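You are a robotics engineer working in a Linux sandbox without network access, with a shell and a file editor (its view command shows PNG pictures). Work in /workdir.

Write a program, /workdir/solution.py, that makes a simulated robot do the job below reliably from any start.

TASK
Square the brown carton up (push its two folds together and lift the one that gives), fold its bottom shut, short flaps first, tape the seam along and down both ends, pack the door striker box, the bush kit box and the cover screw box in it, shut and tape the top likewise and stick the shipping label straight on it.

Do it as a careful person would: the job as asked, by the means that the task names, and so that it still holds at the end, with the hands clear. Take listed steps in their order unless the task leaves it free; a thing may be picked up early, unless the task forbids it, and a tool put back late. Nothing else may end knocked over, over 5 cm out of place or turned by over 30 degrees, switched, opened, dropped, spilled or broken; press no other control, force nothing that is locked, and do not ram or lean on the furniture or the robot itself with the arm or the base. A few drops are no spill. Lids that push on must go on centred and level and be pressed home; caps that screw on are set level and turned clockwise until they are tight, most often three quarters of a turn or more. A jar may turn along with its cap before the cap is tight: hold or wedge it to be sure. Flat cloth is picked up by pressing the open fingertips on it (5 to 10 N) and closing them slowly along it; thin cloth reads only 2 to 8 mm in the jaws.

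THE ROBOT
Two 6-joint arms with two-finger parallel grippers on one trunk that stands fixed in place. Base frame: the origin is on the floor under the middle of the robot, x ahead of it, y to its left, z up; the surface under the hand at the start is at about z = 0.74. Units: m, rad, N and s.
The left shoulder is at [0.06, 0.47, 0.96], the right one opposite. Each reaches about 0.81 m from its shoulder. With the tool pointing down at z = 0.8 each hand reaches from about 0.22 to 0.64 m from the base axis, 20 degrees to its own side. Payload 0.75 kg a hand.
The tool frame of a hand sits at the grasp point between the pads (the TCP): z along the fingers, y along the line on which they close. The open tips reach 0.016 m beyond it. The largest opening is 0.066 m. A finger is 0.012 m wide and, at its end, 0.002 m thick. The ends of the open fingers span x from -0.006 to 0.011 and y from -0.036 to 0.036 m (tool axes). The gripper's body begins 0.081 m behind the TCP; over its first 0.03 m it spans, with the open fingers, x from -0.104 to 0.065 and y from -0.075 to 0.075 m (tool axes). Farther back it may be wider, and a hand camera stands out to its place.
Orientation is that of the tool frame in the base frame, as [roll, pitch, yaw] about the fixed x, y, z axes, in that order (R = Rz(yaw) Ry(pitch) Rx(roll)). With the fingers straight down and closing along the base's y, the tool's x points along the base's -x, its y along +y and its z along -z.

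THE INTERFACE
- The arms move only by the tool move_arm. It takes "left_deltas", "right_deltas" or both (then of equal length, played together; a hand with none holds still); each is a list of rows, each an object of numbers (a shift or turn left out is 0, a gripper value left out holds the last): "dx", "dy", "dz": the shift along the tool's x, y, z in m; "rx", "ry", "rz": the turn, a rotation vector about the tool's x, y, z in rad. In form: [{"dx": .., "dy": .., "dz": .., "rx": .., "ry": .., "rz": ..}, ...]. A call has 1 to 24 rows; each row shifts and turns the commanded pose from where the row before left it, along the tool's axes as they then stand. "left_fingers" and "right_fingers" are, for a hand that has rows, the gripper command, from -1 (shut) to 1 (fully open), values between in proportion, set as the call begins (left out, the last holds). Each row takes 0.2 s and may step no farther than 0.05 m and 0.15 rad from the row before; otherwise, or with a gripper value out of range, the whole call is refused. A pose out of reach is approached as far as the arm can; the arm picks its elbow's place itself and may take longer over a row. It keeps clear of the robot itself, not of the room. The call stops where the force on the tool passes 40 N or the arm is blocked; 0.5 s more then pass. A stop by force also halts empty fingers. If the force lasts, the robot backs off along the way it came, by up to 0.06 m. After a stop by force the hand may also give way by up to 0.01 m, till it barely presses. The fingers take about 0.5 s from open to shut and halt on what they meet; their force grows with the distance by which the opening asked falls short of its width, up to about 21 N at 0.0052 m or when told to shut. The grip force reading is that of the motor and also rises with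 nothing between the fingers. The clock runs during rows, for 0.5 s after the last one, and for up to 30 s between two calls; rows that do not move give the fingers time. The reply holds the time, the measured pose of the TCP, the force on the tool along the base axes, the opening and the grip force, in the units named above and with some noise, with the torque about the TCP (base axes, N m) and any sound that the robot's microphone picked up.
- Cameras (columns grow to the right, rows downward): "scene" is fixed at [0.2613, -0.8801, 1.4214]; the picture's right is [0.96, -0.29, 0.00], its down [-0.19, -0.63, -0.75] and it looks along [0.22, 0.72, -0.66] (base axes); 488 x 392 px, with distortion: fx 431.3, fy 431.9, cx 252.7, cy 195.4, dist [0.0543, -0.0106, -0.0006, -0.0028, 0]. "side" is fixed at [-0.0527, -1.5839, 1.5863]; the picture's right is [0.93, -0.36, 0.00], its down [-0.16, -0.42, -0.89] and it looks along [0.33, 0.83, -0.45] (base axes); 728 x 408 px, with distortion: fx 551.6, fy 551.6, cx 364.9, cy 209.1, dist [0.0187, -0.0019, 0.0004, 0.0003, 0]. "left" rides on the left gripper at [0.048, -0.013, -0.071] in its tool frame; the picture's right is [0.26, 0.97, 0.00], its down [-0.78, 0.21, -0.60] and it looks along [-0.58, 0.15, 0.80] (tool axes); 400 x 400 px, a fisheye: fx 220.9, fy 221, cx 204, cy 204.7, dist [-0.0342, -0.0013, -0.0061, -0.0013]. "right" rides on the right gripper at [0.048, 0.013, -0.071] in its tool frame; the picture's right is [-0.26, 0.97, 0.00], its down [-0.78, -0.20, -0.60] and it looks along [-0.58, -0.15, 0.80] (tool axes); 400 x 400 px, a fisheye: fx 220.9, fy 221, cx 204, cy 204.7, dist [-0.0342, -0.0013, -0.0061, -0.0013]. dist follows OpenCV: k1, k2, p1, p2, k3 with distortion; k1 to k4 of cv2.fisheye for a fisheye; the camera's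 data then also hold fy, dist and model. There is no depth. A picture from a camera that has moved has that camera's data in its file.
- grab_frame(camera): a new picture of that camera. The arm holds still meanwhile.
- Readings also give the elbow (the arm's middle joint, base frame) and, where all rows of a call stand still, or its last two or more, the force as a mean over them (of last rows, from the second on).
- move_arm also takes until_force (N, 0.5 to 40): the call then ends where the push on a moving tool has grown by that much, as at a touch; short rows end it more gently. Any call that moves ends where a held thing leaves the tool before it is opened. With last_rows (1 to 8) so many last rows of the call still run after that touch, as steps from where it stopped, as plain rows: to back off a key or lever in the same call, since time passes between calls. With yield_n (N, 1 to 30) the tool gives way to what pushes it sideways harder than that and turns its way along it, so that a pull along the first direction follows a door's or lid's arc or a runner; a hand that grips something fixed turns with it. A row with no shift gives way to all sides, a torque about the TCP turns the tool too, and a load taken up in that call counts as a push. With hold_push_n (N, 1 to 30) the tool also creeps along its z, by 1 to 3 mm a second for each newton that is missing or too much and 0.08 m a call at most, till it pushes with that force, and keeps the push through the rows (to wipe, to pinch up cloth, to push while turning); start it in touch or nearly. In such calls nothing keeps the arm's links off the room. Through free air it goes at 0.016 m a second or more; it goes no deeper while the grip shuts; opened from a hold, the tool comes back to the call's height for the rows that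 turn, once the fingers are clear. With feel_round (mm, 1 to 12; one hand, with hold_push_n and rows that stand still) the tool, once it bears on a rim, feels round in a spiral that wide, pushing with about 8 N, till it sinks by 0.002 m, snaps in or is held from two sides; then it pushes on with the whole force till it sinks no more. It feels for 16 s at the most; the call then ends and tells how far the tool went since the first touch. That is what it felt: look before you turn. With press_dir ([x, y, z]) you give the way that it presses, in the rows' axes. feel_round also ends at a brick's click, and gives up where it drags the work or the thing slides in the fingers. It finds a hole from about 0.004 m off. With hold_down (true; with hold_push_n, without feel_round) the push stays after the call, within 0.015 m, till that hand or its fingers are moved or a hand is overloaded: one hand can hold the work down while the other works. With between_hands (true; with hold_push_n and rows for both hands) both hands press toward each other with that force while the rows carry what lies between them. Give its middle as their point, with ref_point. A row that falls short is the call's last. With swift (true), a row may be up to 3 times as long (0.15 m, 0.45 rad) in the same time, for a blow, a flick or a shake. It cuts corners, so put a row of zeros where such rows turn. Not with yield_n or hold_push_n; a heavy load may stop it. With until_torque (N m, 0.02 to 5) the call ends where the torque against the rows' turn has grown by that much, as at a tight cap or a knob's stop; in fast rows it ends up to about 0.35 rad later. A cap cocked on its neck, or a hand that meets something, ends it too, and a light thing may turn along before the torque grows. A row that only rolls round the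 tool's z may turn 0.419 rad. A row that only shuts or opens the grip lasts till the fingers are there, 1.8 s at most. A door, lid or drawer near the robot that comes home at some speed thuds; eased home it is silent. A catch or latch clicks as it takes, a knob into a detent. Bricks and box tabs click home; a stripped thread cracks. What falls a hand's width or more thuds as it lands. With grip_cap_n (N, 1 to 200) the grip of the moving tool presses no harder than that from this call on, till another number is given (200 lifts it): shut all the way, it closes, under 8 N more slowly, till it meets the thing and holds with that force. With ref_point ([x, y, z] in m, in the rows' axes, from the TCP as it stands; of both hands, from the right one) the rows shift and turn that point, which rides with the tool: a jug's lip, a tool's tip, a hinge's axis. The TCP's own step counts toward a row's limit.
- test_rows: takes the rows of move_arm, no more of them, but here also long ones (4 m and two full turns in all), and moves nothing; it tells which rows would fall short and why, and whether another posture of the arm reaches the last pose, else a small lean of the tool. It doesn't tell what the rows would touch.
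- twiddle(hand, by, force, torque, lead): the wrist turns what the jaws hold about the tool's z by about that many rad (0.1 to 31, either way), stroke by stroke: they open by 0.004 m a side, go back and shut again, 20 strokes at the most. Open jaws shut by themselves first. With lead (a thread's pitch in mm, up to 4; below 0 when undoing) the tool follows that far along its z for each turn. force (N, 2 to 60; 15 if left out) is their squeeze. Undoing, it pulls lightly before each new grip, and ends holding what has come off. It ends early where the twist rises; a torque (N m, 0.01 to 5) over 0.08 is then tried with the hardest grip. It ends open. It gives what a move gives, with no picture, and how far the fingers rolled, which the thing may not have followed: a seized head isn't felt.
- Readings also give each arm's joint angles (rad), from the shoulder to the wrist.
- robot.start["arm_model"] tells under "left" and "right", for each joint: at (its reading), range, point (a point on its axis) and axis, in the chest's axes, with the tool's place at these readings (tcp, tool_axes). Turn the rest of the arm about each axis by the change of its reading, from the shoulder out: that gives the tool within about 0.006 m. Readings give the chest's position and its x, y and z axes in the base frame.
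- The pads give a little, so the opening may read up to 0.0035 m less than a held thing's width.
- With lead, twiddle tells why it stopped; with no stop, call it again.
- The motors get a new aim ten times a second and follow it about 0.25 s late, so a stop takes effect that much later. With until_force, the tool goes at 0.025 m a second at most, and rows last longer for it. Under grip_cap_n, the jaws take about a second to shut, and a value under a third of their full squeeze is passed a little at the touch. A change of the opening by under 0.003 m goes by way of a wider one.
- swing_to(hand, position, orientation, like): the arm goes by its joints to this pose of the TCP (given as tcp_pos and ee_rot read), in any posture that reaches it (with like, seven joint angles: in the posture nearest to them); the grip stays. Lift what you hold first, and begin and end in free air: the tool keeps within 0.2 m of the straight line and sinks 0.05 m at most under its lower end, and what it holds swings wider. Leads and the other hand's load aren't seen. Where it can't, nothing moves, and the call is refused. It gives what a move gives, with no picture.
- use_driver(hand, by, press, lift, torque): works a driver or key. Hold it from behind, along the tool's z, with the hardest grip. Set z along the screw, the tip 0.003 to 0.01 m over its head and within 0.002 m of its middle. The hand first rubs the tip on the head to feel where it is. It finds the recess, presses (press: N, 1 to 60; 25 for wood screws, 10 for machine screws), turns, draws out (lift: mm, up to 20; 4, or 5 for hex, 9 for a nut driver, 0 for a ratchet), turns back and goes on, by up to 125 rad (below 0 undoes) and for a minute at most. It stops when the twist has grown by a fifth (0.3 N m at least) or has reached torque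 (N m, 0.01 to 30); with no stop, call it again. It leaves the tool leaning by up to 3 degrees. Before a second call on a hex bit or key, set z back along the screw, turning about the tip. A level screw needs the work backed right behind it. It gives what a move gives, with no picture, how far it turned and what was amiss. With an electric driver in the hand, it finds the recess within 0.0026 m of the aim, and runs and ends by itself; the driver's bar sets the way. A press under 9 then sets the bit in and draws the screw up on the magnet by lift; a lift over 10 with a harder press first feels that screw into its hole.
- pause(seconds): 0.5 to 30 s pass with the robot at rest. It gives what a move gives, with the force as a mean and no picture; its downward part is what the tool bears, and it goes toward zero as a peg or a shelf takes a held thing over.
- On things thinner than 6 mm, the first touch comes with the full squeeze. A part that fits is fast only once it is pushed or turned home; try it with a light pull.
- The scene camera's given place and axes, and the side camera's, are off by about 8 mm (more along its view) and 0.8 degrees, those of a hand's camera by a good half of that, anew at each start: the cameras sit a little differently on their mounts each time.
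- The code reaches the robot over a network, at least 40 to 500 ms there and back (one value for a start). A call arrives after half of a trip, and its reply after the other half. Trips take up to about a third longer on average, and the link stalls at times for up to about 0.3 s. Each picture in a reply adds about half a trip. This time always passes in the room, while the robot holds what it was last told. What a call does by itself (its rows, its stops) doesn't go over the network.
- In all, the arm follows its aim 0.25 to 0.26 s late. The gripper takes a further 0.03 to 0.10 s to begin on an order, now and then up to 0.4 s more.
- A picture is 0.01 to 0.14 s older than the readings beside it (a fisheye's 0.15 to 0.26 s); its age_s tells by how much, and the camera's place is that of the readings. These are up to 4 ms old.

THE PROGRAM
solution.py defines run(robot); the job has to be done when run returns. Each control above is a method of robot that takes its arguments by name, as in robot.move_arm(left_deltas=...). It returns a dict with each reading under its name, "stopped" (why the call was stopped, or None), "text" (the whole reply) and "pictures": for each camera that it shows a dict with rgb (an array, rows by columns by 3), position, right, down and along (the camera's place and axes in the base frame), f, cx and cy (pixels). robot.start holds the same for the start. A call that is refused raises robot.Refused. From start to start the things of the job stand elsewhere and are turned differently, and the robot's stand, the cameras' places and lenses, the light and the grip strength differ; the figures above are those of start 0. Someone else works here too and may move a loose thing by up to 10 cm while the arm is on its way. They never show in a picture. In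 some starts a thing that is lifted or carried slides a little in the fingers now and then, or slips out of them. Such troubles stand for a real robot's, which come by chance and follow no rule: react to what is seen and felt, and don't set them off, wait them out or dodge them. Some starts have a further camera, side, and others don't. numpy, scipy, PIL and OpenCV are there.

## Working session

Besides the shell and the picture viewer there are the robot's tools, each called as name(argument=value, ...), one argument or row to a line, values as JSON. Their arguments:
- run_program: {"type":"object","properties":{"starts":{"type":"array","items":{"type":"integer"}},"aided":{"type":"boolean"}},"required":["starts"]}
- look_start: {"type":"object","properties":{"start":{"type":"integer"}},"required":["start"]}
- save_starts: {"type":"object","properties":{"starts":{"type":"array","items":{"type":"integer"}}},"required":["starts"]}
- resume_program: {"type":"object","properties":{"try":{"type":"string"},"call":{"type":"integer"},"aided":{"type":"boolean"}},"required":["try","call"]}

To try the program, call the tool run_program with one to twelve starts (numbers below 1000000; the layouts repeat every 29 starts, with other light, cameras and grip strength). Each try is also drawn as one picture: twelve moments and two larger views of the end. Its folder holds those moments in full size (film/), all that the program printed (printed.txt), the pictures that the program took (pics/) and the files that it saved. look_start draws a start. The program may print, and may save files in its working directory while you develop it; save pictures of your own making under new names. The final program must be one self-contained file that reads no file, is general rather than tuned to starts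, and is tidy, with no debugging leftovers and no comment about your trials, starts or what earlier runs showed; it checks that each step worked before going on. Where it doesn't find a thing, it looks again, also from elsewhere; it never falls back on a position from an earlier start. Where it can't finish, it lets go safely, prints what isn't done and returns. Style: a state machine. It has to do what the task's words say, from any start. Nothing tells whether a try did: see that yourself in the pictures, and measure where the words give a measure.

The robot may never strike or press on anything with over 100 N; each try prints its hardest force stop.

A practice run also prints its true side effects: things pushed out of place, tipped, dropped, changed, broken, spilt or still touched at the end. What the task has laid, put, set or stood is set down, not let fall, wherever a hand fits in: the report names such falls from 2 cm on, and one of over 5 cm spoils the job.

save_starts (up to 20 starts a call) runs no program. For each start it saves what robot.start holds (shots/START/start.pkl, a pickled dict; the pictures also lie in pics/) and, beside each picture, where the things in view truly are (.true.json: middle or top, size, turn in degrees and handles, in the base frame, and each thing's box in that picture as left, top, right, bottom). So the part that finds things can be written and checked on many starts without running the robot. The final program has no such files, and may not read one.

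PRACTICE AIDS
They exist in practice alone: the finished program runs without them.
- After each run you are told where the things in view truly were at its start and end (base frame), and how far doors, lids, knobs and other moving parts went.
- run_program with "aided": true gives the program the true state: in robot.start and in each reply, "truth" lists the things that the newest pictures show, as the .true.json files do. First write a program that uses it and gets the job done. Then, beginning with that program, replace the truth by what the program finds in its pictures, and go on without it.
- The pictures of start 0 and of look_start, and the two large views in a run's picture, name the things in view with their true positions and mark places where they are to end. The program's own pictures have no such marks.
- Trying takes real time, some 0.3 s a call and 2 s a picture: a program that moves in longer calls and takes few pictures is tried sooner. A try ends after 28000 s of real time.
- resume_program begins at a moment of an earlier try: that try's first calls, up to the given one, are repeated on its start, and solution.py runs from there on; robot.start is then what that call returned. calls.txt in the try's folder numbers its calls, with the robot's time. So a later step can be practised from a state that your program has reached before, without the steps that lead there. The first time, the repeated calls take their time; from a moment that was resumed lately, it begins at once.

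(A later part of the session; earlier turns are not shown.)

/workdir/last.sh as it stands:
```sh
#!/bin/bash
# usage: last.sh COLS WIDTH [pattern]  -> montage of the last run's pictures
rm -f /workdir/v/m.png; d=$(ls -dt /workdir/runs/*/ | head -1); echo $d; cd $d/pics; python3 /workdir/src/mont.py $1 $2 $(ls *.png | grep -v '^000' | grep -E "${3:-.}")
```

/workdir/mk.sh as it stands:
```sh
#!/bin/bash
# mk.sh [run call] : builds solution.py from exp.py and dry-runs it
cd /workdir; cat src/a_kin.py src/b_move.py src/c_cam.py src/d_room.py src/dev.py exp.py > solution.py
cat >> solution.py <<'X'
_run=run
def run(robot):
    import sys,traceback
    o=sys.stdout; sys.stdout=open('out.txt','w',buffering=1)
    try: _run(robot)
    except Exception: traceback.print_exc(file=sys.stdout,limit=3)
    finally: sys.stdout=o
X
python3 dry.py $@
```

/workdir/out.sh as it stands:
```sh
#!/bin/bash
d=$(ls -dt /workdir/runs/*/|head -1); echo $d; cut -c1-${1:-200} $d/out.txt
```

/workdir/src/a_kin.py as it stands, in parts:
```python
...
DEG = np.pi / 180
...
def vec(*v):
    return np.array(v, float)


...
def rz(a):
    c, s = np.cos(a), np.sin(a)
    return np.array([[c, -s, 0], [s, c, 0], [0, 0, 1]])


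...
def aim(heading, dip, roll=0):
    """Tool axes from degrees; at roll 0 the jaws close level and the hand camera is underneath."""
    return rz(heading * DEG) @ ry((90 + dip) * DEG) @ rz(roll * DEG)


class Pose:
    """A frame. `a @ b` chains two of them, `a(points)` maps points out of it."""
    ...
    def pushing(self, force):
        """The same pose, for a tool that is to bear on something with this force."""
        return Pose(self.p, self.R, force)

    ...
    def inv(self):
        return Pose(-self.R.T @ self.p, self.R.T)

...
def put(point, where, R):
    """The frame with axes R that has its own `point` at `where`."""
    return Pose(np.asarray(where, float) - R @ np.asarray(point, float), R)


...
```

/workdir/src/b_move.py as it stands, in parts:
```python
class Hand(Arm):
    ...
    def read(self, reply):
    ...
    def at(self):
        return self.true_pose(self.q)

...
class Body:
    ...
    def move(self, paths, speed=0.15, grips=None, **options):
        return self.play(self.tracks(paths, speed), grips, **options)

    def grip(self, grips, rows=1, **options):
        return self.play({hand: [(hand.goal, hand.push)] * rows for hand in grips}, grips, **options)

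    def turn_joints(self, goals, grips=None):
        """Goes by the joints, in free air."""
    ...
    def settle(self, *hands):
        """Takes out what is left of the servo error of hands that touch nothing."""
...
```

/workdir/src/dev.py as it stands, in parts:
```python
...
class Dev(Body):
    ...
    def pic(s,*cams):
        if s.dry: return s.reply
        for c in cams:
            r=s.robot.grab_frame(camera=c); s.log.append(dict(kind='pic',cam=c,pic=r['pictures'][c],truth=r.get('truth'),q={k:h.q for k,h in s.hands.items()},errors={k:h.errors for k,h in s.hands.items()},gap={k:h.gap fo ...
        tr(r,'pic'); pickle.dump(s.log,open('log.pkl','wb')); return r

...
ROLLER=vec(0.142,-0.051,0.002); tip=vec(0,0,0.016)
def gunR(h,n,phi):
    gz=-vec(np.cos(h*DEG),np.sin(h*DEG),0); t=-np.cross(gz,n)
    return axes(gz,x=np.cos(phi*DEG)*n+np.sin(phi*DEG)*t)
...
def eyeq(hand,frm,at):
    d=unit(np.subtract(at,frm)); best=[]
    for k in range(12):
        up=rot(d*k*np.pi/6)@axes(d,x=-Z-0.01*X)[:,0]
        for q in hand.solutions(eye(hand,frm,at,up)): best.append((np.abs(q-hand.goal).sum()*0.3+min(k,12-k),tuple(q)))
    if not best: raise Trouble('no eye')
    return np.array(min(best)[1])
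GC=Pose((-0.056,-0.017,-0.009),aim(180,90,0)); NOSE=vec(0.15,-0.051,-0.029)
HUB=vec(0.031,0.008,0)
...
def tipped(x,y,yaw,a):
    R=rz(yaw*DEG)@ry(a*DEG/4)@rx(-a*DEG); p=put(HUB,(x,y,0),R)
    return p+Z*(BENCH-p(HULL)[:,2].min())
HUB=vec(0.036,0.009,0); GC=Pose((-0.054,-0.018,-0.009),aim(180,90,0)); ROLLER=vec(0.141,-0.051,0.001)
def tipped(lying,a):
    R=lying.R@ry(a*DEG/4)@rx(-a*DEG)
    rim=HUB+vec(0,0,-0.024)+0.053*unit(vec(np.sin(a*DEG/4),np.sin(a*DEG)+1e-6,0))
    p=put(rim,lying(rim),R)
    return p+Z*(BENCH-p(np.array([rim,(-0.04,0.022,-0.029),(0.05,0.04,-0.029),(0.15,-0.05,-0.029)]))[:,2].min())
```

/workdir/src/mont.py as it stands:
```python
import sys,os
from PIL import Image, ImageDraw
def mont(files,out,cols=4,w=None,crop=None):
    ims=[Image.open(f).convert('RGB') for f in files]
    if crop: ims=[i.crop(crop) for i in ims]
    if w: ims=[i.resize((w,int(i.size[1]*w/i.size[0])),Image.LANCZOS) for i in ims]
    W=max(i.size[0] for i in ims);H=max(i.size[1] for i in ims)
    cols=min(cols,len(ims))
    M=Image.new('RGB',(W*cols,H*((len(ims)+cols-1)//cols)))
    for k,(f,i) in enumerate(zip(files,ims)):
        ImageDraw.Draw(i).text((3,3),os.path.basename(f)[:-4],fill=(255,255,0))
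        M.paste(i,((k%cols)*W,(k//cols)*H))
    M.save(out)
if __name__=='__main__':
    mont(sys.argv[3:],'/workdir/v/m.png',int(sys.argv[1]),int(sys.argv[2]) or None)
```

resume_program(
  try="057_start13",
  call=107,
  aided=true,
)

```text
start 13: the program ran to its end; ended at 336 s after 42 calls; force stops 0; side effects: sp carton back bottom is still touched; sp gun is still touched; picture: runs/060_start13/film.png
truly, at the start (base frame, m): brown carton middle [0.44, -0.125, 0.742], turned -90.0 degrees; door striker box middle [0.323, 0.072, 0.761], turned -169.0 degrees; brown carton inside top [0.395, -0.125, 0.818], turned -90.0 degrees; bush kit box middle [0.507, 0.082, 0.758], turned -10.0 degrees; cover screw box middle [0.472, 0.201, 0.755], turned -42.0 degrees; shipping label middle [0.588, 0.13, 0.815], turned -90.0 degrees; brown carton left bottom flap middle [0.355, -0.09, 0.748], turned to 0.0 degrees (shut 90.0, open 0.0); brown carton front bottom flap middle [0.351, -0.125, 0.742], turned to 0.0 degrees (shut 90.0, open 0.0); brown carton left wall middle [0.44, -0.09, 0.748], turned to 2.0 degrees (shut 90.0, open 0.0); brown carton back bottom flap middle [0.351, -0.275, 0.751], turned to 0.0 degrees (shut 90.0, open 0.0); brown carton back wall middle [0.44, -0.275, 0.751], turned to 178.0 degrees (shut 90.0, open 0.0); brown carton right bottom flap middle [0.355, -0.31, 0.744], turned to -0.0 degrees (shut 90.0, open 0.0); brown carton left top flap middle [0.525, -0.09, 0.748], turned to 0.0 degrees (shut 90.0, open 0.0); brown carton right wall middle [0.44, -0.31, 0.744], turned to 2.0 degrees (shut 90.0, open 0.0); brown carton front top flap middle [0.529, -0.125, 0.742], turned to 0.0 degrees (shut 90.0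, open 0.0); brown carton back top flap middle [0.529, -0.275, 0.751], turned to 0.0 degrees (shut 90.0, open 0.0)
truly, at the end (base frame, m): brown carton middle [0.307, -0.123, 0.866], turned -59.0 degrees; door striker box middle [0.323, 0.072, 0.761], turned -169.0 degrees; brown carton inside top [0.373, -0.083, 0.911], turned -59.0 degrees; bush kit box middle [0.507, 0.082, 0.758], turned -10.0 degrees; cover screw box middle [0.472, 0.201, 0.755], turned -42.0 degrees; shipping label middle [0.588, 0.13, 0.815], turned -90.0 degrees; brown carton back bottom flap middle [0.405, -0.062, 0.918], turned to 88.5 degrees (shut 90.0, open 0.0); brown carton back wall middle [0.438, -0.042, 0.866], turned to 89.6 degrees (shut 90.0, open 0.0); brown carton left bottom flap middle [0.335, -0.019, 0.913], turned to 89.6 degrees (shut 90.0, open 0.0); red tape gun middle [0.376, -0.087, 1.108], turned 34.0 degrees; brown carton front bottom flap middle [0.34, -0.103, 0.918], turned to 88.1 degrees (shut 90.0, open 0.0); brown carton right bottom flap middle [0.411, -0.146, 0.913], turned to 89.6 degrees (shut 90.0, open 0.0); brown carton left wall middle [0.315, 0.013, 0.866], turned to 90.4 degrees (shut 90.0, open 0.0); brown carton back top flap middle [0.438, -0.042, 0.778], turned to 1.0 degrees (shut 90.0, open 0.0); brown carton right wall middle [0.431, -0.178, 0.866], turned to 90.4 degrees (shut 90.0, open 0.0); brown carton left top flap middle [0.315, 0.013, 0.782], turned to 0.0 degrees (shut 90.0, open 0.0)
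truly, parts that move: brown carton left bottom flap turns from 90 (shut) to 0 (open) degrees: 0 at the start, 0 to 89.6 on the way, 89.6 at the end; brown carton front bottom flap turns from 90 (shut) to 0 (open) degrees: 0 at the start, 0 to 88.2 on the way, 88.1 at the end; brown carton left wall turns from 90 (shut) to 0 (open) degrees: 2 at the start, 2 to 90.5 on the way, 90.4 at the end; brown carton back bottom flap turns from 90 (shut) to 0 (open) degrees: 0 at the start, 0 to 88.5 on the way, 88.5 at the end; brown carton back wall turns from 90 (shut) to 0 (open) degrees: 178 at the start, 89.5 to 178 on the way, 89.6 at the end; brown carton right bottom flap turns from 90 (shut) to 0 (open) degrees: -0 at the start, -0 to 89.6 on the way, 89.6 at the end; brown carton left top flap turns from 90 (shut) to 0 (open) degrees: 0 at the start, 0 to 0 on the way, 0 at the end; brown carton right wall turns from 90 (shut) to 0 (open) degrees: 2 at the start, 2 to 90.5 on the way, 90.4 at the end
```

```bash
cd /workdir; ./out.sh 150 | sed 's/ btf.*gun/ gun/'; ./last.sh 4 330 'scene|side'
```

```text
/workdir/runs/060_start13/
r 264.6 r6 [ 0.434 -0.543  0.88 ] e [ 40. 149.  39.] [ 12. -12. 111.] F [ 6. -0. -1.] g49.5 
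r 268.2 r10 [ 0.434 -0.543  0.88 ] e [0. 1. 2.] [-0. -0.  0.] F [ 6. -0. -2.] g49.5 
r 270.4 r12 [ 0.434 -0.543  0.76 ] e [-0.  1.  1.] [-0. -0.  0.] F [ 1. -0.  2.] g49.5 
r 271.2 r13 [ 0.434 -0.543  0.76 ] e [-1.  0. -2.] [-0.  0.  0.] F [-0.  2.  1.] g49.5 
r 272.0 r14 [ 0.434 -0.543  0.76 ] e [-2.  0. -2.] [0. 0. 0.] F [-2.  0.  1.] g49.5 
r 273.1 r15 [ 0.434 -0.543  0.76 ] e [-3. -0. -1.] [-0.  0.  0.] F [1. 1. 1.] g19.9 
   T pic carton [0.305, -0.126, 0.866] y-60 t90 bbf=85.2 gun [0.484, -0.516, 0.769] y10 t0
r 275.8 r20 [ 0.572 -0.607  0.76 ] e [-2. -2.  1.] [-0.  0. -0.] F [-7.  1. -1.] g19.9 
r 280.3 r28 [ 0.493 -0.55   0.852] e [1. 0. 3.] [ 0. -0. -0.] F [ 2. -0.  3.] g19.9 
   T pic carton [0.304, -0.126, 0.866] y-60 t90 bbf=85.1 gun [0.492, -0.502, 0.816] y78 t90
[ 0.4943585  -0.50593518  0.81788944]
r 281.6 r31 [ 0.493 -0.55   0.882] e [1. 1. 0.] [-1.  0.  0.] F [ 2.  1. -9.] g19.9 
   T pic carton [0.304, -0.126, 0.866] y-60 t90 bbf=85.1 gun [0.491, -0.502, 0.843] y79 t90
[ 0.49309374 -0.50549328  0.84493355]
r 287.2 r41 [ 0.52  -0.335  0.998] e [ 7. -9.  1.] [-0. -0. -0.] F [ 4. -0. -7.] g19.9 
r 288.0 r43 [ 0.52  -0.335  0.998] e [ 3. -2.  0.] [-1. -0. -0.] F [ 5. -0. -6.] g19.9 
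   T pic carton [0.304, -0.126, 0.866] y-60 t90 bbf=85.1 gun [0.499, -0.319, 0.944] y119 t90
[ 0.50252299 -0.31990206  0.94706466]
r 289.0 r45 [ 0.52  -0.335  0.998] e [3. 0. 0.] [-0. -0. -0.] F [ 5. -1. -7.] g19.9 
      (45, 2) [   2.5 -127.2  -36. ]
r 289.8 r47 [ 0.52  -0.335  0.998] e [3. 0. 1.] [-0. -0. -0.] F [ 4. -3. -7.] g19.9 
      (45, 4) [   2.9 -127.1  -35.7]
r 290.6 r48 [ 0.52  -0.335  0.998] e [3. 1. 1.] [-1. -0. -0.] F [ 6. -4. -7.] g19.9 
      (45, 6) [   3.  -126.9  -35.9]
r 291.4 r50 [ 0.52  -0.335  0.998] e [2. 2. 1.] [-1. -0.  0.] F [ 7. -4. -8.] g19.9 ['heard: rip']
      (45, 8) [   2.5 -126.3  -36.1]
r 293.3 r53 [ 0.52  -0.335  1.033] e [1. 3. 2.] [-1. -1.  0.] F [ 2. -4. -9.] g19.9 ['heard: rip']
      edge [   2.6 -125.3   -1.6]
r 298.7 r62 [ 0.431 -0.176  1.128] e [ 26. -39.  -5.] [ 9.  6. -1.] F [-3. -5. -5.] g19.9 
r 300.3 r65 [ 0.431 -0.176  1.128] e [ 10.  -7. -11.] [-2.  1. -1.] F [-2. -6. -3.] g19.9 
      top [  -2.7 -120.6    1.1]
r 303.7 r71 [ 0.38  -0.084  1.128] e [ 20. -13.  -9.] [-4. -1. -3.] F [  2. -10.   2.] g27.3 ['heard: rip']
      mid [  6.5 -33.3   3.7]
   T pic carton [0.305, -0.124, 0.866] y-59 t90 bbf=87.9 gun [0.402, -0.134, 1.079] y-61 t90
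l 304.9 r74 [ 0.331 -0.023  0.956] e [ 0.  1. -1.] [ 0.  0. -0.] F [ 2. -0. -1.] g65.9 ['heard: rip']
l 307.5 r78 [ 0.411 -0.027  0.951] e [-1.  1.  2.] [ 0. -0.  0.] F [-8.  6. -0.] g3.1 ['heard: rip']
l 308.5 r80 [ 0.411 -0.027  0.931] e [-1.  2.  4.] [-0.  1. -0.] F [-1.  3. 14.] g3.1 
r 312.8 r87 [0.311 0.041 1.125] e [-2.  5. -3.] [-1.  0.  1.] F [-1. -7.  0.] g23.8 ['heard: rip, rip, rip']
      end [ -1.1 112.5   8.6]
   T pic carton [0.306, -0.124, 0.866] y-59 t90 bbf=88 fbf=88.2 lbf=89.6 lw=90.4 rbf=89.6 rw=90.4 gun [0.322, 0.001, 1.079] y-58 t89
r 318.6 r98 [0.244 0.161 1.034] e [ 14. -15.  33.] [ 6.  3. -1.] F [ 1. -6. -1.] g20.3 ['heard: rip, rip']
r 320.4 r101 [0.244 0.161 1.034] e [14. -2. 10.] [-1. -2. -1.] F [ 0. -7.  2.] g20.3 
      0 [ 10.  114.6   7.9]
   T pic carton [0.306, -0.123, 0.866] y-59 t90 bbf=88.1 fbf=88.2 lbf=89.6 lw=90.4 rbf=89.6 rw=90.4 gun [0.277, 0.102, 1.034] y-60 t88
r 321.7 r104 [0.244 0.161 1.019] e [13. -1. 14.] [-1. -3. -1.] F [-0.  0.  6.] g20.7 ['heard: rip']
      (-0.02, -62) [ 12.  112.6   1.2]
r 323.1 r106 [0.244 0.161 0.999] e [13. -1. 16.] [-2. -3. -1.] F [-1.  3.  6.] g23.0 
      (-0.04, -62) [ 11.7 112.  -16.6]
r 324.8 r109 [0.244 0.161 0.974] e [13. -1. 17.] [-2. -4. -1.] F [-1.  3.  8.] g25.4 
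      (-0.065, -62) [ 12.5 110.7 -37.7]
r 326.8 r112 [0.258 0.136 1.004] e [12. -1. 21.] [-2. -4. -1.] F [-1.  8.  7.] g26.1 
      (-0.065, -50) [ 15.1 107.8 -34.8]
r 328.6 r115 [0.272 0.112 1.024] e [10. -1. 28.] [-2. -5. -1.] F [-1.  6. 11.] g26.5 
      (-0.065, -40) [ 17.1 106.5 -29. ]
r 330.4 r119 [0.287 0.084 1.039] e [ 3.  2. 38.] [-2. -6.  0.] F [-2.  6. 15.] g27.3 
      (-0.065, -30) [ 17.7 111.8 -21.4]
r 335.6 r127 [ 0.373 -0.07   1.173] e [3. 2. 0.] [-0.  0. -0.] F [ 2.  6. -3.] g19.5 
   T pic carton [0.307, -0.123, 0.866] y-59 t90 bbf=88.5 gun [0.376, -0.087, 1.108] y34 t94
/workdir/runs/060_start13/
```

View /workdir/v/m.png

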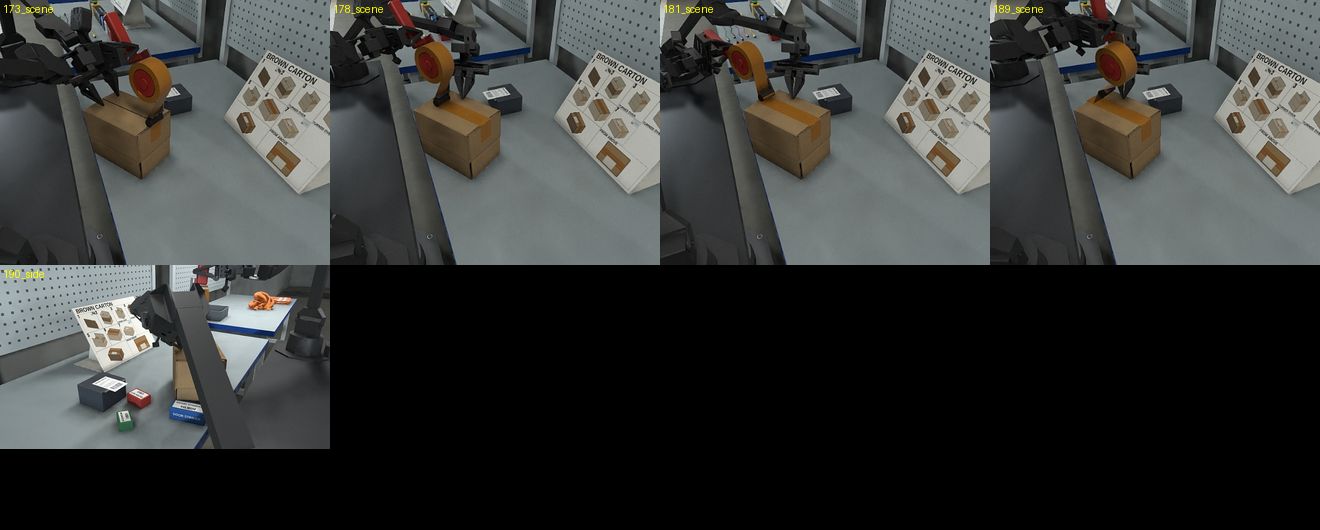

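```bash
cd /workdir
grep -n '293.3' runs/060_start13/calls.txt; cp exp.py exp_stroke.py
cat > exp.py <<'X'
def run(robot):
    b=Dev(robot,13); L,R=b.left,b.right
    T=Pose((0.373,-0.088,0.9185),rz(29.5*DEG)); b.mem['T']=T; H=GC
    def P(y,z,psi,f=(0,0,0)): return (T@put(ROLLER,(-0.002,y,z),gunR(0,-Z,psi))@H).pushing(T.R@vec(*f))
    def rep(a): print('     ',a,(T.inv((R.at@H.inv)(ROLLER))*1e3).round(1))
    b.move({R:[P(-0.126,0.025,35),P(-0.105,0.025,12)]},0.07); b.move({R:P(-0.105,0.012,12,(0,0,-10))},0.04); rep('top')
    b.move({R:P(0.0,0.012,12,(0,2,-10))},0.04); rep('mid'); b.pic('scene')
    hold=T@put(tip,(0.055,0.03,0.001),aim(-150,45,0))
    b.move({L:L.aim.pushing((0,0,0))+Z*0.02},0.05); b.move({L:hold+Z*0.02},0.1,grips={L:0.003}); b.move({L:hold.pushing(-14*Z)},0.05)
    b.move({R:P(0.112,0.012,8,(0,2,-10))},0.04); rep('end'); b.pic('scene')
    b.move({R:[P(0.13,0.008,5),P(0.137,-0.008,-64)]},0.08); b.settle(R); rep(0); b.pic('scene')
    for z,psi,f in ((-0.008,-64,2),(-0.008,-64,5),(-0.03,-64,5),(-0.06,-64,5),(-0.06,-50,5),(-0.06,-40,5),(-0.06,-30,3)):
        b.move({R:P(0.125,z,psi,(0,-f,0))},0.03); rep((z,psi,f))
    b.move({R:[P(0.17,-0.05,-35),P(0.17,0.05,-5),P(-0.1,0.06,20)]},0.08)
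    b.move({L:L.aim.pushing((0,0,0))+Z*0.04},0.05); b.turn_joints({L:eyeq(L,T(0.0,0.25,0.06),T(0,0.11,-0.02))}); b.pic('left')
X
./mk.sh 060_start13 $(grep '293.3' runs/060_start13/calls.txt | head -1| cut -d' ' -f1) | tail -1
```

```text
127:127 293.3 s move_arm
DRY OK
```

resume_program(
  try="060_start13",
  call=127,
  aided=true,
)

```text
start 13: the program ran to its end; ended at 340 s after 25 calls; force stops 0; side effects: sp gun is still touched; picture: runs/061_start13/film.png
truly, at the start (base frame, m): brown carton middle [0.44, -0.125, 0.742], turned -90.0 degrees; door striker box middle [0.323, 0.072, 0.761], turned -169.0 degrees; brown carton inside top [0.395, -0.125, 0.818], turned -90.0 degrees; bush kit box middle [0.507, 0.082, 0.758], turned -10.0 degrees; cover screw box middle [0.472, 0.201, 0.755], turned -42.0 degrees; shipping label middle [0.588, 0.13, 0.815], turned -90.0 degrees; brown carton left bottom flap middle [0.355, -0.09, 0.748], turned to 0.0 degrees (shut 90.0, open 0.0); brown carton front bottom flap middle [0.351, -0.125, 0.742], turned to 0.0 degrees (shut 90.0, open 0.0); brown carton left wall middle [0.44, -0.09, 0.748], turned to 2.0 degrees (shut 90.0, open 0.0); brown carton back bottom flap middle [0.351, -0.275, 0.751], turned to 0.0 degrees (shut 90.0, open 0.0); brown carton back wall middle [0.44, -0.275, 0.751], turned to 178.0 degrees (shut 90.0, open 0.0); brown carton right bottom flap middle [0.355, -0.31, 0.744], turned to -0.0 degrees (shut 90.0, open 0.0); brown carton left top flap middle [0.525, -0.09, 0.748], turned to 0.0 degrees (shut 90.0, open 0.0); brown carton right wall middle [0.44, -0.31, 0.744], turned to 2.0 degrees (shut 90.0, open 0.0); brown carton front top flap middle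 [0.529, -0.125, 0.742], turned to 0.0 degrees (shut 90.0, open 0.0); brown carton back top flap middle [0.529, -0.275, 0.751], turned to 0.0 degrees (shut 90.0, open 0.0)
truly, at the end (base frame, m): brown carton middle [0.308, -0.126, 0.866], turned -59.0 degrees; door striker box middle [0.323, 0.072, 0.761], turned -169.0 degrees; brown carton inside top [0.374, -0.087, 0.911], turned -59.0 degrees; bush kit box middle [0.507, 0.082, 0.758], turned -10.0 degrees; cover screw box middle [0.472, 0.201, 0.755], turned -42.0 degrees; shipping label middle [0.588, 0.13, 0.815], turned -90.0 degrees; red tape gun middle [0.462, -0.258, 1.086], turned 126.0 degrees; brown carton left bottom flap middle [0.337, -0.026, 0.913], turned to 89.7 degrees (shut 90.0, open 0.0); brown carton left wall middle [0.319, 0.008, 0.866], turned to 88.1 degrees (shut 90.0, open 0.0); brown carton back bottom flap middle [0.41, -0.071, 0.917], turned to 90.0 degrees (shut 90.0, open 0.0); brown carton front bottom flap middle [0.341, -0.106, 0.917], turned to 90.0 degrees (shut 90.0, open 0.0); brown carton left top flap middle [0.319, 0.008, 0.782], turned to 0.0 degrees (shut 90.0, open 0.0); brown carton back wall middle [0.443, -0.052, 0.866], turned to 91.9 degrees (shut 90.0, open 0.0); brown carton right bottom flap middle [0.414, -0.152, 0.913], turned to 89.7 degrees (shut 90.0, open 0.0); brown carton back top flap middle [0.442, -0.052, 0.778], turned to 1.0 degrees (shut 90.0, open 0.0); brown carton front top flap middle [0.309, -0.125, 0.778], turned to 1.0 degrees (shut 90.0, open 0.0)
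truly, parts that move: brown carton left bottom flap turns from 90 (shut) to 0 (open) degrees: 0 at the start, 0 to 89.8 on the way, 89.7 at the end; brown carton front bottom flap turns from 90 (shut) to 0 (open) degrees: 0 at the start, 0 to 90.1 on the way, 90 at the end; brown carton left wall turns from 90 (shut) to 0 (open) degrees: 2 at the start, 2 to 88.3 on the way, 88.1 at the end; brown carton back bottom flap turns from 90 (shut) to 0 (open) degrees: 0 at the start, 0 to 90.1 on the way, 90 at the end; brown carton back wall turns from 90 (shut) to 0 (open) degrees: 178 at the start, 91.7 to 178 on the way, 91.9 at the end; brown carton right bottom flap turns from 90 (shut) to 0 (open) degrees: -0 at the start, -0 to 89.8 on the way, 89.7 at the end; brown carton left top flap turns from 90 (shut) to 0 (open) degrees: 0 at the start, 0 to 0 on the way, 0 at the end; brown carton right wall turns from 90 (shut) to 0 (open) degrees: 2 at the start, 2 to 88.3 on the way, 88.1 at the end
```

```bash
cd /workdir; ./out.sh 150 | sed 's/ bbf.*gun/ gun/'; ./last.sh 4 400
```

```text
/workdir/runs/061_start13/
r 296.3 r5 [ 0.468 -0.239  1.127] e [ 3.  0. -0.] [ 0.  0. -0.] F [ 1.  1. -8.] g19.9 
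r 297.3 r6 [ 0.468 -0.239  1.114] e [3. 0. 6.] [ 0. -0. -0.] F [1. 0. 7.] g19.9 ['heard: rip']
      top [   2.7 -105.9   17.7]
r 300.7 r11 [ 0.416 -0.147  1.114] e [2. 2. 4.] [ 1.  0. -0.] F [-1. -4.  5.] g19.9 ['heard: rip, rip']
      mid [ 2.3  3.8 17.7]
   T pic carton [0.304, -0.126, 0.866] y-60 t90 gun [0.409, -0.155, 1.058] y120 t90
l 301.9 r14 [ 0.331 -0.023  0.956] e [ 0.  1. -1.] [0. 0. 0.] F [ 1.  0. -3.] g65.9 
l 304.6 r18 [ 0.412 -0.025  0.951] e [-1.  1.  2.] [-0. -0.  0.] F [-6.  5. -0.] g3.1 
l 305.6 r19 [ 0.412 -0.025  0.931] e [-0.  2.  3.] [-0.  0. -0.] F [ 3.  2. 15.] g3.1 
r 309.4 r25 [ 0.354 -0.039  1.119] e [ -7.   9. -11.] [-0.  2.  1.] F [-2. -3. -4.] g19.9 ['heard: rip, rip, rip']
      end [ -9.9 124.    1.7]
   T pic carton [0.306, -0.126, 0.866] y-60 t90 gun [0.339, -0.044, 1.047] y136 t88
r 313.7 r32 [0.233 0.175 1.026] e [2. 1. 0.] [0. 0. 0.] F [  1. -10.  -4.] g19.9 ['heard: snap, rip, snap']
r 314.5 r34 [0.233 0.175 1.026] e [2. 0. 0.] [ 0.  0. -0.] F [ 0. -8. -3.] g19.9 
r 315.3 r35 [0.233 0.175 1.026] e [0. 1. 0.] [ 0.  0. -0.] F [-0. -1. -3.] g19.9 
      0 [ -2.4 138.1  -8.3]
   T pic carton [0.307, -0.126, 0.866] y-60 t90 gun [0.249, 0.12, 1.014] y-62 t89
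r 316.5 r37 [0.239 0.165 1.026] e [-1.  1. -7.] [-0.  0.  0.] F [-2. 14. -7.] g19.9 
      (-0.008, -64, 2) [ -2.7 125.2 -14.4]
r 317.3 r38 [0.239 0.165 1.026] e [-1.  0. -7.] [-0. -0.  0.] F [-2. 13. -6.] g19.9 
      (-0.008, -64, 5) [ -2.3 124.7 -13.8]
r 318.7 r40 [0.239 0.165 1.004] e [ 0. -0.  1.] [-0. -0.  0.] F [-2.  2. -1.] g19.9 
      (-0.03, -64, 5) [ -1.7 124.3 -28.4]
r 320.3 r42 [0.239 0.165 0.974] e [ 0. -1.  2.] [ 0. -0.  0.] F [-2.  4. -2.] g19.9 
      (-0.06, -64, 5) [ -1.6 124.4 -58.1]
r 322.7 r45 [0.255 0.136 1.009] e [-0.  0. -5.] [-1. -0.  0.] F [-1. 12. -7.] g19.9 
      (-0.06, -50, 5) [ -2.1 123.1 -63.3]
r 324.6 r48 [0.269 0.112 1.029] e [-1.  1. -3.] [-1. -1.  0.] F [-2. 11. -5.] g19.9 
      (-0.06, -40, 5) [ -2.  123.1 -61.6]
r 326.4 r50 [0.284 0.085 1.044] e [-11.   5.   3.] [-0. -1.  1.] F [-3. 10. -4.] g19.9 
      (-0.06, -30, 3) [ -5.2 132.9 -56.4]
r 331.8 r58 [ 0.477 -0.256  1.15 ] e [-99. 174.   6.] [-13.  -7.   0.] F [ 2.  6. -4.] g19.9 
r 335.1 r63 [ 0.477 -0.256  1.15 ] e [-1.  3. -4.] [-1.  0.  0.] F [ 2.  2. -3.] g19.9 
l 336.5 r65 [ 0.412 -0.025  0.971] e [ 3.  2. -2.] [ 0. -0.  0.] F [ 0. -0. -3.] g3.1 
l 339.3 r68 [0.303 0.055 0.969] e [1. 2. 1.] [-0. -0. -0.] F [ 2. -4. -0.] g3.1 
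   T pic carton [0.308, -0.126, 0.866] y-59 t90 gun [0.462, -0.258, 1.086] y126 t88
/workdir/runs/061_start13/
```

View /workdir/v/m.png

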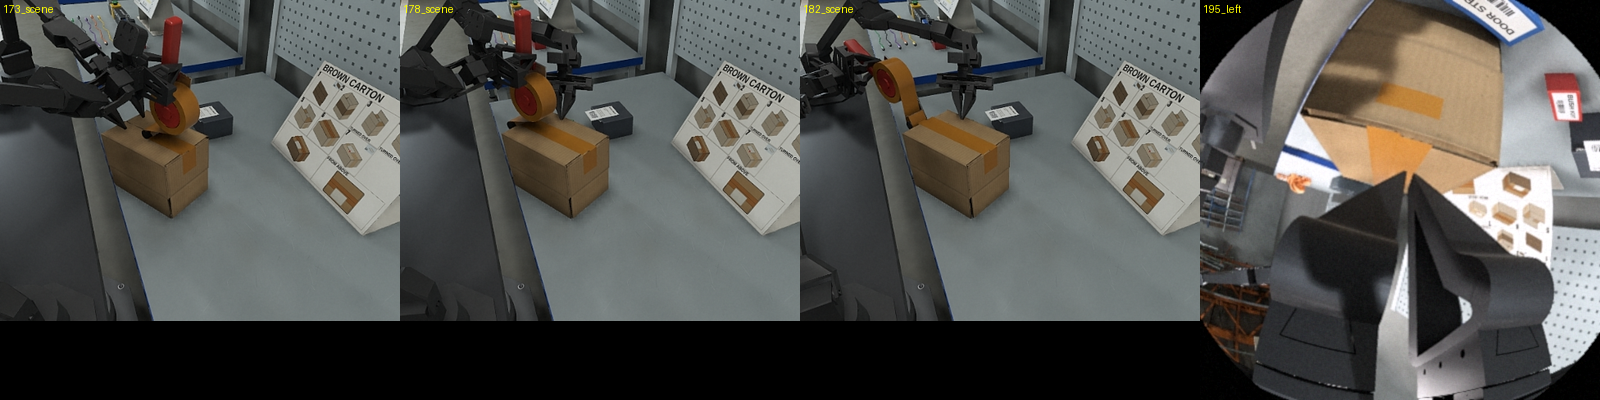

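```bash
cd /workdir; python3 - <<'X'
s=open('/workdir/exp.py').read()
s=s.replace("H=GC","H=GC-X*0.0035")
i=s.index("    b.move({R:P(0.112"); j=s.index("    b.move({R:[P(0.17")
s=s[:i]+'''    b.move({R:P(0.10,0.012,0,(0,1,-10))},0.04); rep('end')
    b.move({R:[P(0.10,0.014,-5),P(0.108,0.016,-64)]},0.06); rep(0)
    b.move({R:[P(0.128,0.012,-64),P(0.128,-0.004,-64)]},0.03); rep(0); b.pic('scene')
    for z,psi,f in ((-0.004,-64,6),(-0.004,-64,11),(-0.03,-64,11),(-0.055,-64,11),(-0.055,-50,8),(-0.055,-40,5),(-0.055,-30,3)):
        b.move({R:P(0.124,z,psi,(0,-f,0))},0.03); rep((z,psi,f))
'''+s[j:]
open('/workdir/exp.py','w').write(s)
X
./mk.sh 060_start13 127 | tail -1
```

```text
DRY OK
```

resume_program(
  try="060_start13",
  call=127,
  aided=true,
)

```text
start 13: the program ran to its end; ended at 341 s after 23 calls; force stops 0; side effects: sp gun is still touched; picture: runs/062_start13/film.png
truly, at the start (base frame, m): brown carton middle [0.44, -0.125, 0.742], turned -90.0 degrees; door striker box middle [0.323, 0.072, 0.761], turned -169.0 degrees; brown carton inside top [0.395, -0.125, 0.818], turned -90.0 degrees; bush kit box middle [0.507, 0.082, 0.758], turned -10.0 degrees; cover screw box middle [0.472, 0.201, 0.755], turned -42.0 degrees; shipping label middle [0.588, 0.13, 0.815], turned -90.0 degrees; brown carton left bottom flap middle [0.355, -0.09, 0.748], turned to 0.0 degrees (shut 90.0, open 0.0); brown carton front bottom flap middle [0.351, -0.125, 0.742], turned to 0.0 degrees (shut 90.0, open 0.0); brown carton left wall middle [0.44, -0.09, 0.748], turned to 2.0 degrees (shut 90.0, open 0.0); brown carton back bottom flap middle [0.351, -0.275, 0.751], turned to 0.0 degrees (shut 90.0, open 0.0); brown carton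 back wall middle [0.44, -0.275, 0.751], turned to 178.0 degrees (shut 90.0, open 0.0); brown carton right bottom flap middle [0.355, -0.31, 0.744], turned to -0.0 degrees (shut 90.0, open 0.0); brown carton left top flap middle [0.525, -0.09, 0.748], turned to 0.0 degrees (shut 90.0, open 0.0); brown carton right wall middle [0.44, -0.31, 0.744], turned to 2.0 degrees (shut 90.0, open 0.0); brown carton front top flap middle [0.529, -0.125, 0.742], turned to 0.0 degrees (shut 90.0, open 0.0); brown carton back top flap middle [0.529, -0.275, 0.751], turned to 0.0 degrees (shut 90.0, open 0.0)
truly, at the end (base frame, m): brown carton middle [0.309, -0.126, 0.866], turned -59.0 degrees; door striker box middle [0.323, 0.072, 0.761], turned -169.0 degrees; brown carton inside top [0.374, -0.086, 0.911], turned -59.0 degrees; bush kit box middle [0.507, 0.082, 0.758], turned -10.0 degrees; cover screw box middle [0.472, 0.201, 0.755], turned -42.0 degrees; shipping label middle [0.588, 0.13, 0.815], turned -90.0 degrees; red tape gun middle [0.468, -0.261, 1.095], turned 121.0 degrees; brown carton left bottom flap middle [0.337, -0.026, 0.913], turned to 89.7 degrees (shut 90.0, open 0.0); brown carton left wall middle [0.319, 0.008, 0.866], turned to 88.0 degrees (shut 90.0, open 0.0); brown carton back bottom flap middle [0.41, -0.071, 0.917], turned to 89.8 degrees (shut 90.0, open 0.0); brown carton front bottom flap middle [0.341, -0.106, 0.917], turned to 89.7 degrees (shut 90.0, open 0.0); brown carton left top flap middle [0.319, 0.008, 0.782], turned to 0.0 degrees (shut 90.0, open 0.0); brown carton back wall middle [0.443, -0.051, 0.866], turned to 92.0 degrees (shut 90.0, open 0.0); brown carton right bottom flap middle [0.414, -0.151, 0.913], turned to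 89.7 degrees (shut 90.0, open 0.0); brown carton back top flap middle [0.443, -0.051, 0.778], turned to 0.5 degrees (shut 90.0, open 0.0); brown carton front top flap middle [0.309, -0.125, 0.778], turned to 1.2 degrees (shut 90.0, open 0.0)
truly, parts that move: brown carton left bottom flap turns from 90 (shut) to 0 (open) degrees: 0 at the start, 0 to 89.7 on the way, 89.7 at the end; brown carton front bottom flap turns from 90 (shut) to 0 (open) degrees: 0 at the start, 0 to 89.7 on the way, 89.7 at the end; brown carton left wall turns from 90 (shut) to 0 (open) degrees: 2 at the start, 2 to 88.1 on the way, 88 at the end; brown carton back bottom flap turns from 90 (shut) to 0 (open) degrees: 0 at the start, 0 to 89.8 on the way, 89.8 at the end; brown carton back wall turns from 90 (shut) to 0 (open) degrees: 178 at the start, 91.9 to 178 on the way, 92 at the end; brown carton right bottom flap turns from 90 (shut) to 0 (open) degrees: -0 at the start, -0 to 89.7 on the way, 89.7 at the end; brown carton left top flap turns from 90 (shut) to 0 (open) degrees: 0 at the start, 0 to 0 on the way, 0 at the end; brown carton right wall turns from 90 (shut) to 0 (open) degrees: 2 at the start, 2 to 88.1 on the way, 88 at the end
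```

```bash
cd /workdir; ./out.sh 150 | sed 's/ bbf.*gun/ gun/' | grep -v '^l'; ./last.sh 4 400
```

```text
/workdir/runs/062_start13/
r 296.5 r6 [ 0.468 -0.239  1.131] e [ 3. -0.  0.] [-0.  0. -0.] F [ 1.  0. -8.] g19.9 
r 297.5 r7 [ 0.468 -0.239  1.118] e [ 4. -0.  4.] [-0. -0. -0.] F [1. 0. 6.] g19.9 ['heard: rip']
      top [   2.5 -108.    15.4]
r 300.9 r14 [ 0.416 -0.148  1.118] e [2. 2. 2.] [ 0.  0. -0.] F [-2. -4.  2.] g19.9 ['heard: rip, rip']
      mid [ 0.7  2.5 14.8]
   T pic carton [0.304, -0.126, 0.866] y-60 t90 gun [0.409, -0.155, 1.059] y123 t89
r 310.0 r29 [ 0.347 -0.026  1.129] e [3. 1. 2.] [ 0. -0. -0.] F [-1. -5.  3.] g19.9 ['heard: rip, rip, rip']
      end [  2.1 100.9  14.5]
r 314.6 r36 [0.246 0.153 1.051] e [2. 1. 0.] [ 1.  0. -0.] F [ 1. -9. -5.] g19.9 ['heard: rip']
      0 [ -0.7 109.1  13.9]
r 316.7 r38 [0.236 0.17  1.031] e [4. 1. 3.] [ 0.  1. -0.] F [ 2.  2. -2.] g19.9 
      0 [  1.  128.5  -2.4]
   T pic carton [0.305, -0.125, 0.866] y-60 t90 gun [0.256, 0.115, 1.023] y-62 t89
r 317.6 r40 [0.238 0.167 1.031] e [ 7.  1. -3.] [ 0.  0. -1.] F [-3. 12. -4.] g19.9 
      (-0.004, -64, 6) [  1.4 121.7  -7.4]
r 318.6 r41 [0.238 0.167 1.031] e [11. -1. -4.] [ 0.  0. -1.] F [-3. 14. -6.] g19.9 ['heard: rip']
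      (-0.004, -64, 11) [  3.8 118.6  -8.2]
r 320.2 r43 [0.238 0.167 1.005] e [12. -2.  2.] [ 1.  1. -1.] F [-3.  4. -2.] g19.9 ['heard: rip']
      (-0.03, -64, 11) [  4.2 118.3 -30.6]
r 321.8 r45 [0.238 0.167 0.98 ] e [13. -2.  3.] [ 1.  1. -1.] F [-3.  6. -2.] g19.9 ['heard: rip']
      (-0.055, -64, 11) [  4.  118.2 -55.2]
r 324.2 r48 [0.254 0.138 1.016] e [11. -2. -6.] [-0.  0. -1.] F [-2. 13. -8.] g20.3 
      (-0.055, -50, 8) [  2.1 117.3 -61. ]
r 326.0 r50 [0.269 0.113 1.037] e [ 9. -1. -5.] [-0.  0. -1.] F [-0. 11. -7.] g20.3 
      (-0.055, -40, 5) [  2.2 118.1 -59.3]
r 327.9 r52 [0.284 0.085 1.052] e [ 0.  3. -0.] [-0. -0.  0.] F [-1.  9. -5.] g20.3 
      (-0.055, -30, 3) [  0.2 125.9 -54.9]
r 333.3 r58 [ 0.478 -0.257  1.154] e [-95. 176.   9.] [-12.  -7.  -0.] F [ 2.  6. -5.] g20.3 ['heard: snap']
r 336.5 r62 [ 0.478 -0.257  1.154] e [ 3. -1.  3.] [-0. -0. -0.] F [ 1.  0. -2.] g19.9 
   T pic carton [0.309, -0.126, 0.866] y-59 t90 gun [0.468, -0.261, 1.095] y121 t90
/workdir/runs/062_start13/
```

View /workdir/v/m.png

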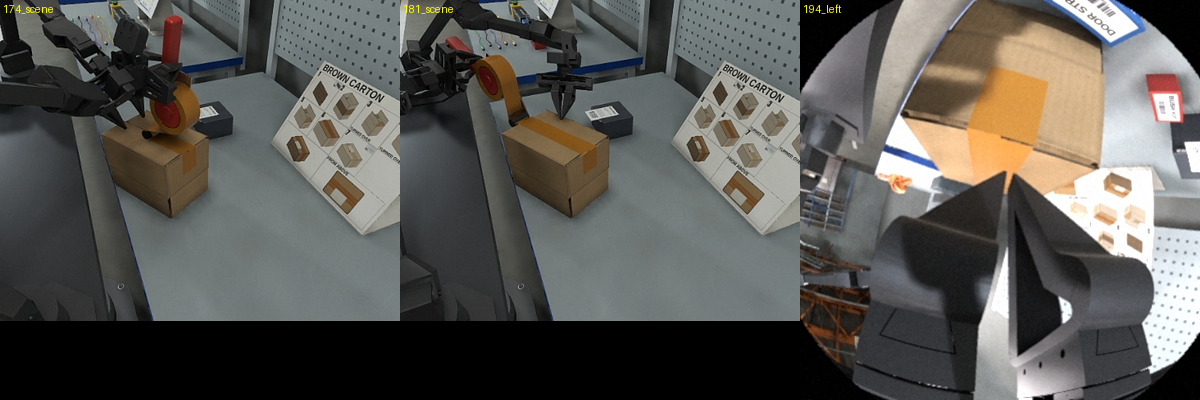

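```bash
cd /workdir; cp exp.py exp_stroke2.py
grep -n '321.8' runs/062_start13/calls.txt
cat > exp.py <<'X'
def run(robot):
    b=Dev(robot,13); L,R=b.left,b.right
    T=b.mem['T']; H=GC-X*0.0035
    def P(y,z,psi,f=(0,0,0)): return (T@put(ROLLER,(-0.002,y,z),gunR(0,-Z,psi))@H).pushing(T.R@vec(*f))
    def rep(a): print('     ',a,(T.inv((R.at@H.inv)(ROLLER))*1e3).round(1))
    for y,psi,f in ((0.124,-45,3),(0.13,-33,3),(0.13,-33,7),(0.13,-33,10),(0.13,-33,13),(0.13,-33,16)):
        b.move({R:P(y,-0.055,psi,(0,-f,0))},0.05); rep((psi,f))
        if 'snap' in b.reply['text']: break
    b.move({R:[P(0.15,-0.05,-35),P(0.15,0.04,-15),P(-0.2,0.04,45)]},0.1)
    b.move({L:L.aim.pushing((0,0,0))+Z*0.04},0.05)
    ly=put(GC.p,R.shoulder*(1,1,0)+rz(-15*DEG)@vec(0.53,0,0.76),rz(77*DEG)); Gn=Pose((0.484,-0.516,0.769),rz(10*DEG))
    b.move({R:[tipped(ly,90)@H+Z*0.03,tipped(ly,90)@H]},0.08); R.load=(0.2,np.zeros(3)); R.bears_at=H.inv(HUB)
    R.stride[3]=0.01; b.move({R:[tipped(ly,a)@H for a in range(80,-1,-10)]},0.08); R.stride[3]=0.3
    b.move({R:Gn@H},0.08); R.load=(0,np.zeros(3)); R.bears_at=tip; b.grip({R:0.05}); b.move({R:R.aim+Z*0.12}); b.pic('scene')
    b.verbose=False
    for frm in ((0.48,0.13,0.93),(0.53,0.27,0.86),(0.44,0.2,0.86)):
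        b.turn_joints({L:eyeq(L,frm,(0.58,0.13,0.81))}); b.pic('left')
X
./mk.sh 062_start13 $(grep '321.8' runs/062_start13/calls.txt | head -1| cut -d' ' -f1) | tail -1
```

```text
142:142 321.8 s move_arm
DRY OK
```

resume_program(
  try="062_start13",
  call=142,
  aided=true,
)

```text
start 13: the program ran to its end; ended at 364 s after 21 calls; force stops 0; side effects: none; picture: runs/063_start13/film.png
truly, at the start (base frame, m): brown carton middle [0.44, -0.125, 0.742], turned -90.0 degrees; door striker box middle [0.323, 0.072, 0.761], turned -169.0 degrees; brown carton inside top [0.395, -0.125, 0.818], turned -90.0 degrees; bush kit box middle [0.507, 0.082, 0.758], turned -10.0 degrees; cover screw box middle [0.472, 0.201, 0.755], turned -42.0 degrees; shipping label middle [0.588, 0.13, 0.815], turned -90.0 degrees; brown carton left bottom flap middle [0.355, -0.09, 0.748], turned to 0.0 degrees (shut 90.0, open 0.0); brown carton front bottom flap middle [0.351, -0.125, 0.742], turned to 0.0 degrees (shut 90.0, open 0.0); brown carton left wall middle [0.44, -0.09, 0.748], turned to 2.0 degrees (shut 90.0, open 0.0); brown carton back bottom flap middle [0.351, -0.275, 0.751], turned to 0.0 degrees (shut 90.0, open 0.0); brown carton back wall middle [0.44, -0.275, 0.751], turned to 178.0 degrees (shut 90.0, open 0.0); brown carton right bottom flap middle [0.355, -0.31, 0.744], turned to -0.0 degrees (shut 90.0, open 0.0); brown carton left top flap middle [0.525, -0.09, 0.748], turned to 0.0 degrees (shut 90.0, open 0.0); brown carton right wall middle [0.44, -0.31, 0.744], turned to 2.0 degrees (shut 90.0, open 0.0); brown carton front top flap middle [0.529, -0.125, 0.742], turned to 0.0 degrees (shut 90.0, open 0.0);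 brown carton back top flap middle [0.529, -0.275, 0.751], turned to 0.0 degrees (shut 90.0, open 0.0)
truly, at the end (base frame, m): brown carton middle [0.309, -0.126, 0.866], turned -59.0 degrees; door striker box middle [0.323, 0.072, 0.761], turned -169.0 degrees; brown carton inside top [0.375, -0.087, 0.911], turned -59.0 degrees; bush kit box middle [0.507, 0.082, 0.758], turned -10.0 degrees; cover screw box middle [0.472, 0.201, 0.755], turned -42.0 degrees; shipping label middle [0.588, 0.13, 0.815], turned -90.0 degrees; red tape gun middle [0.482, -0.518, 0.769], turned 11.0 degrees; label feeder middle [0.621, 0.13, 0.777], turned -90.0 degrees; brown carton back wall middle [0.443, -0.052, 0.866], turned to 92.0 degrees (shut 90.0, open 0.0); brown carton back top flap middle [0.443, -0.052, 0.778], turned to 0.5 degrees (shut 90.0, open 0.0); brown carton left wall middle [0.319, 0.007, 0.866], turned to 88.0 degrees (shut 90.0, open 0.0); brown carton back bottom flap middle [0.41, -0.071, 0.917], turned to 89.8 degrees (shut 90.0, open 0.0); brown carton left bottom flap middle [0.337, -0.026, 0.913], turned to 89.7 degrees (shut 90.0, open 0.0); brown carton left top flap middle [0.319, 0.007, 0.782], turned to 0.0 degrees (shut 90.0, open 0.0); brown carton front bottom flap middle [0.342, -0.107, 0.917], turned to 89.7 degrees (shut 90.0, open 0.0); brown carton right bottom flap middle [0.415, -0.152, 0.913], turned to 89.7 degrees (shut 90.0, open 0.0)
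truly, parts that move: brown carton left bottom flap turns from 90 (shut) to 0 (open) degrees: 0 at the start, 0 to 89.7 on the way, 89.7 at the end; brown carton front bottom flap turns from 90 (shut) to 0 (open) degrees: 0 at the start, 0 to 89.7 on the way, 89.7 at the end; brown carton left wall turns from 90 (shut) to 0 (open) degrees: 2 at the start, 2 to 88.1 on the way, 88 at the end; brown carton back bottom flap turns from 90 (shut) to 0 (open) degrees: 0 at the start, 0 to 89.8 on the way, 89.8 at the end; brown carton back wall turns from 90 (shut) to 0 (open) degrees: 178 at the start, 91.9 to 178 on the way, 92 at the end; brown carton right bottom flap turns from 90 (shut) to 0 (open) degrees: -0 at the start, -0 to 89.7 on the way, 89.7 at the end; brown carton left top flap turns from 90 (shut) to 0 (open) degrees: 0 at the start, 0 to 0 on the way, 0 at the end; brown carton right wall turns from 90 (shut) to 0 (open) degrees: 2 at the start, 2 to 88.1 on the way, 88 at the end
```

```bash
cd /workdir; ./out.sh 150 | sed 's/ bbf.*gun/ gun/' | grep -v '^l'; ./last.sh 4 400
```

```text
/workdir/runs/063_start13/
r 323.9 r4 [0.261 0.126 1.027] e [ 9. -1. -5.] [-1.  0. -1.] F [ 0.  9. -7.] g20.3 
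      (-45, 3) [  1.6 117.3 -59.3]
r 325.3 r6 [0.276 0.099 1.048] e [ 8. -0. -3.] [-1.  0. -1.] F [-0.  8. -6.] g20.3 
      (-33, 3) [  1.5 124.7 -57.8]
r 326.1 r8 [0.276 0.099 1.048] e [ 8. -1. -3.] [-0.  0. -1.] F [-2.  9. -5.] g20.3 
      (-33, 7) [  2.2 124.8 -57.7]
r 326.9 r9 [0.276 0.099 1.048] e [10. -2. -1.] [-0. -0. -1.] F [-2. 10. -5.] g20.3 
      (-33, 10) [  4.1 123.  -55.3]
r 327.8 r11 [0.276 0.099 1.048] e [10. -2.  1.] [-0. -1. -1.] F [-3. 10. -4.] g20.3 
      (-33, 13) [  5.3 121.7 -53.4]
r 328.6 r12 [0.276 0.099 1.048] e [13. -4.  3.] [-0. -1. -1.] F [-3. 13. -3.] g20.3 
      (-33, 16) [  7.5 119.4 -51.4]
r 334.0 r21 [ 0.559 -0.401  1.076] e [-114.  207.   39.] [-24. -13.  -1.] F [ 5.  4. -5.] g19.9 ['heard: snap']
r 337.0 r26 [ 0.559 -0.401  1.076] e [ 2. -2. -1.] [-0. -0. -1.] F [-4.  1. -3.] g19.9 
r 342.8 r33 [ 0.491 -0.553  0.854] e [ 1. -2.  3.] [-0. -0. -0.] F [-3.  1.  4.] g19.9 
r 347.1 r38 [ 0.571 -0.61   0.754] e [ 0. -1.  4.] [-0. -0.  0.] F [-6.  3.  1.] g19.9 
r 349.8 r41 [ 0.43  -0.544  0.76 ] e [-0. -2. -1.] [ 0.  0. -0.] F [ 5. -1. -6.] g19.9 
r 351.1 r43 [ 0.43  -0.544  0.76 ] e [ 1. -2.  1.] [-0. -0. -0.] F [ 4. -1. -2.] g49.9 
r 352.5 r44 [ 0.43  -0.544  0.88 ] e [ 1. -1.  1.] [-0.  0. -0.] F [ 0.  0. -2.] g49.9 
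   T pic carton [0.309, -0.126, 0.866] y-59 t90 gun [0.482, -0.518, 0.769] y11 t0
   T pic carton [0.309, -0.126, 0.866] y-59 t90 gun [0.482, -0.518, 0.769] y11 t0
   T pic carton [0.309, -0.126, 0.866] y-59 t90 gun [0.482, -0.518, 0.769] y11 t0
   T pic carton [0.309, -0.126, 0.866] y-59 t90 gun [0.482, -0.518, 0.769] y11 t0
/workdir/runs/063_start13/
```

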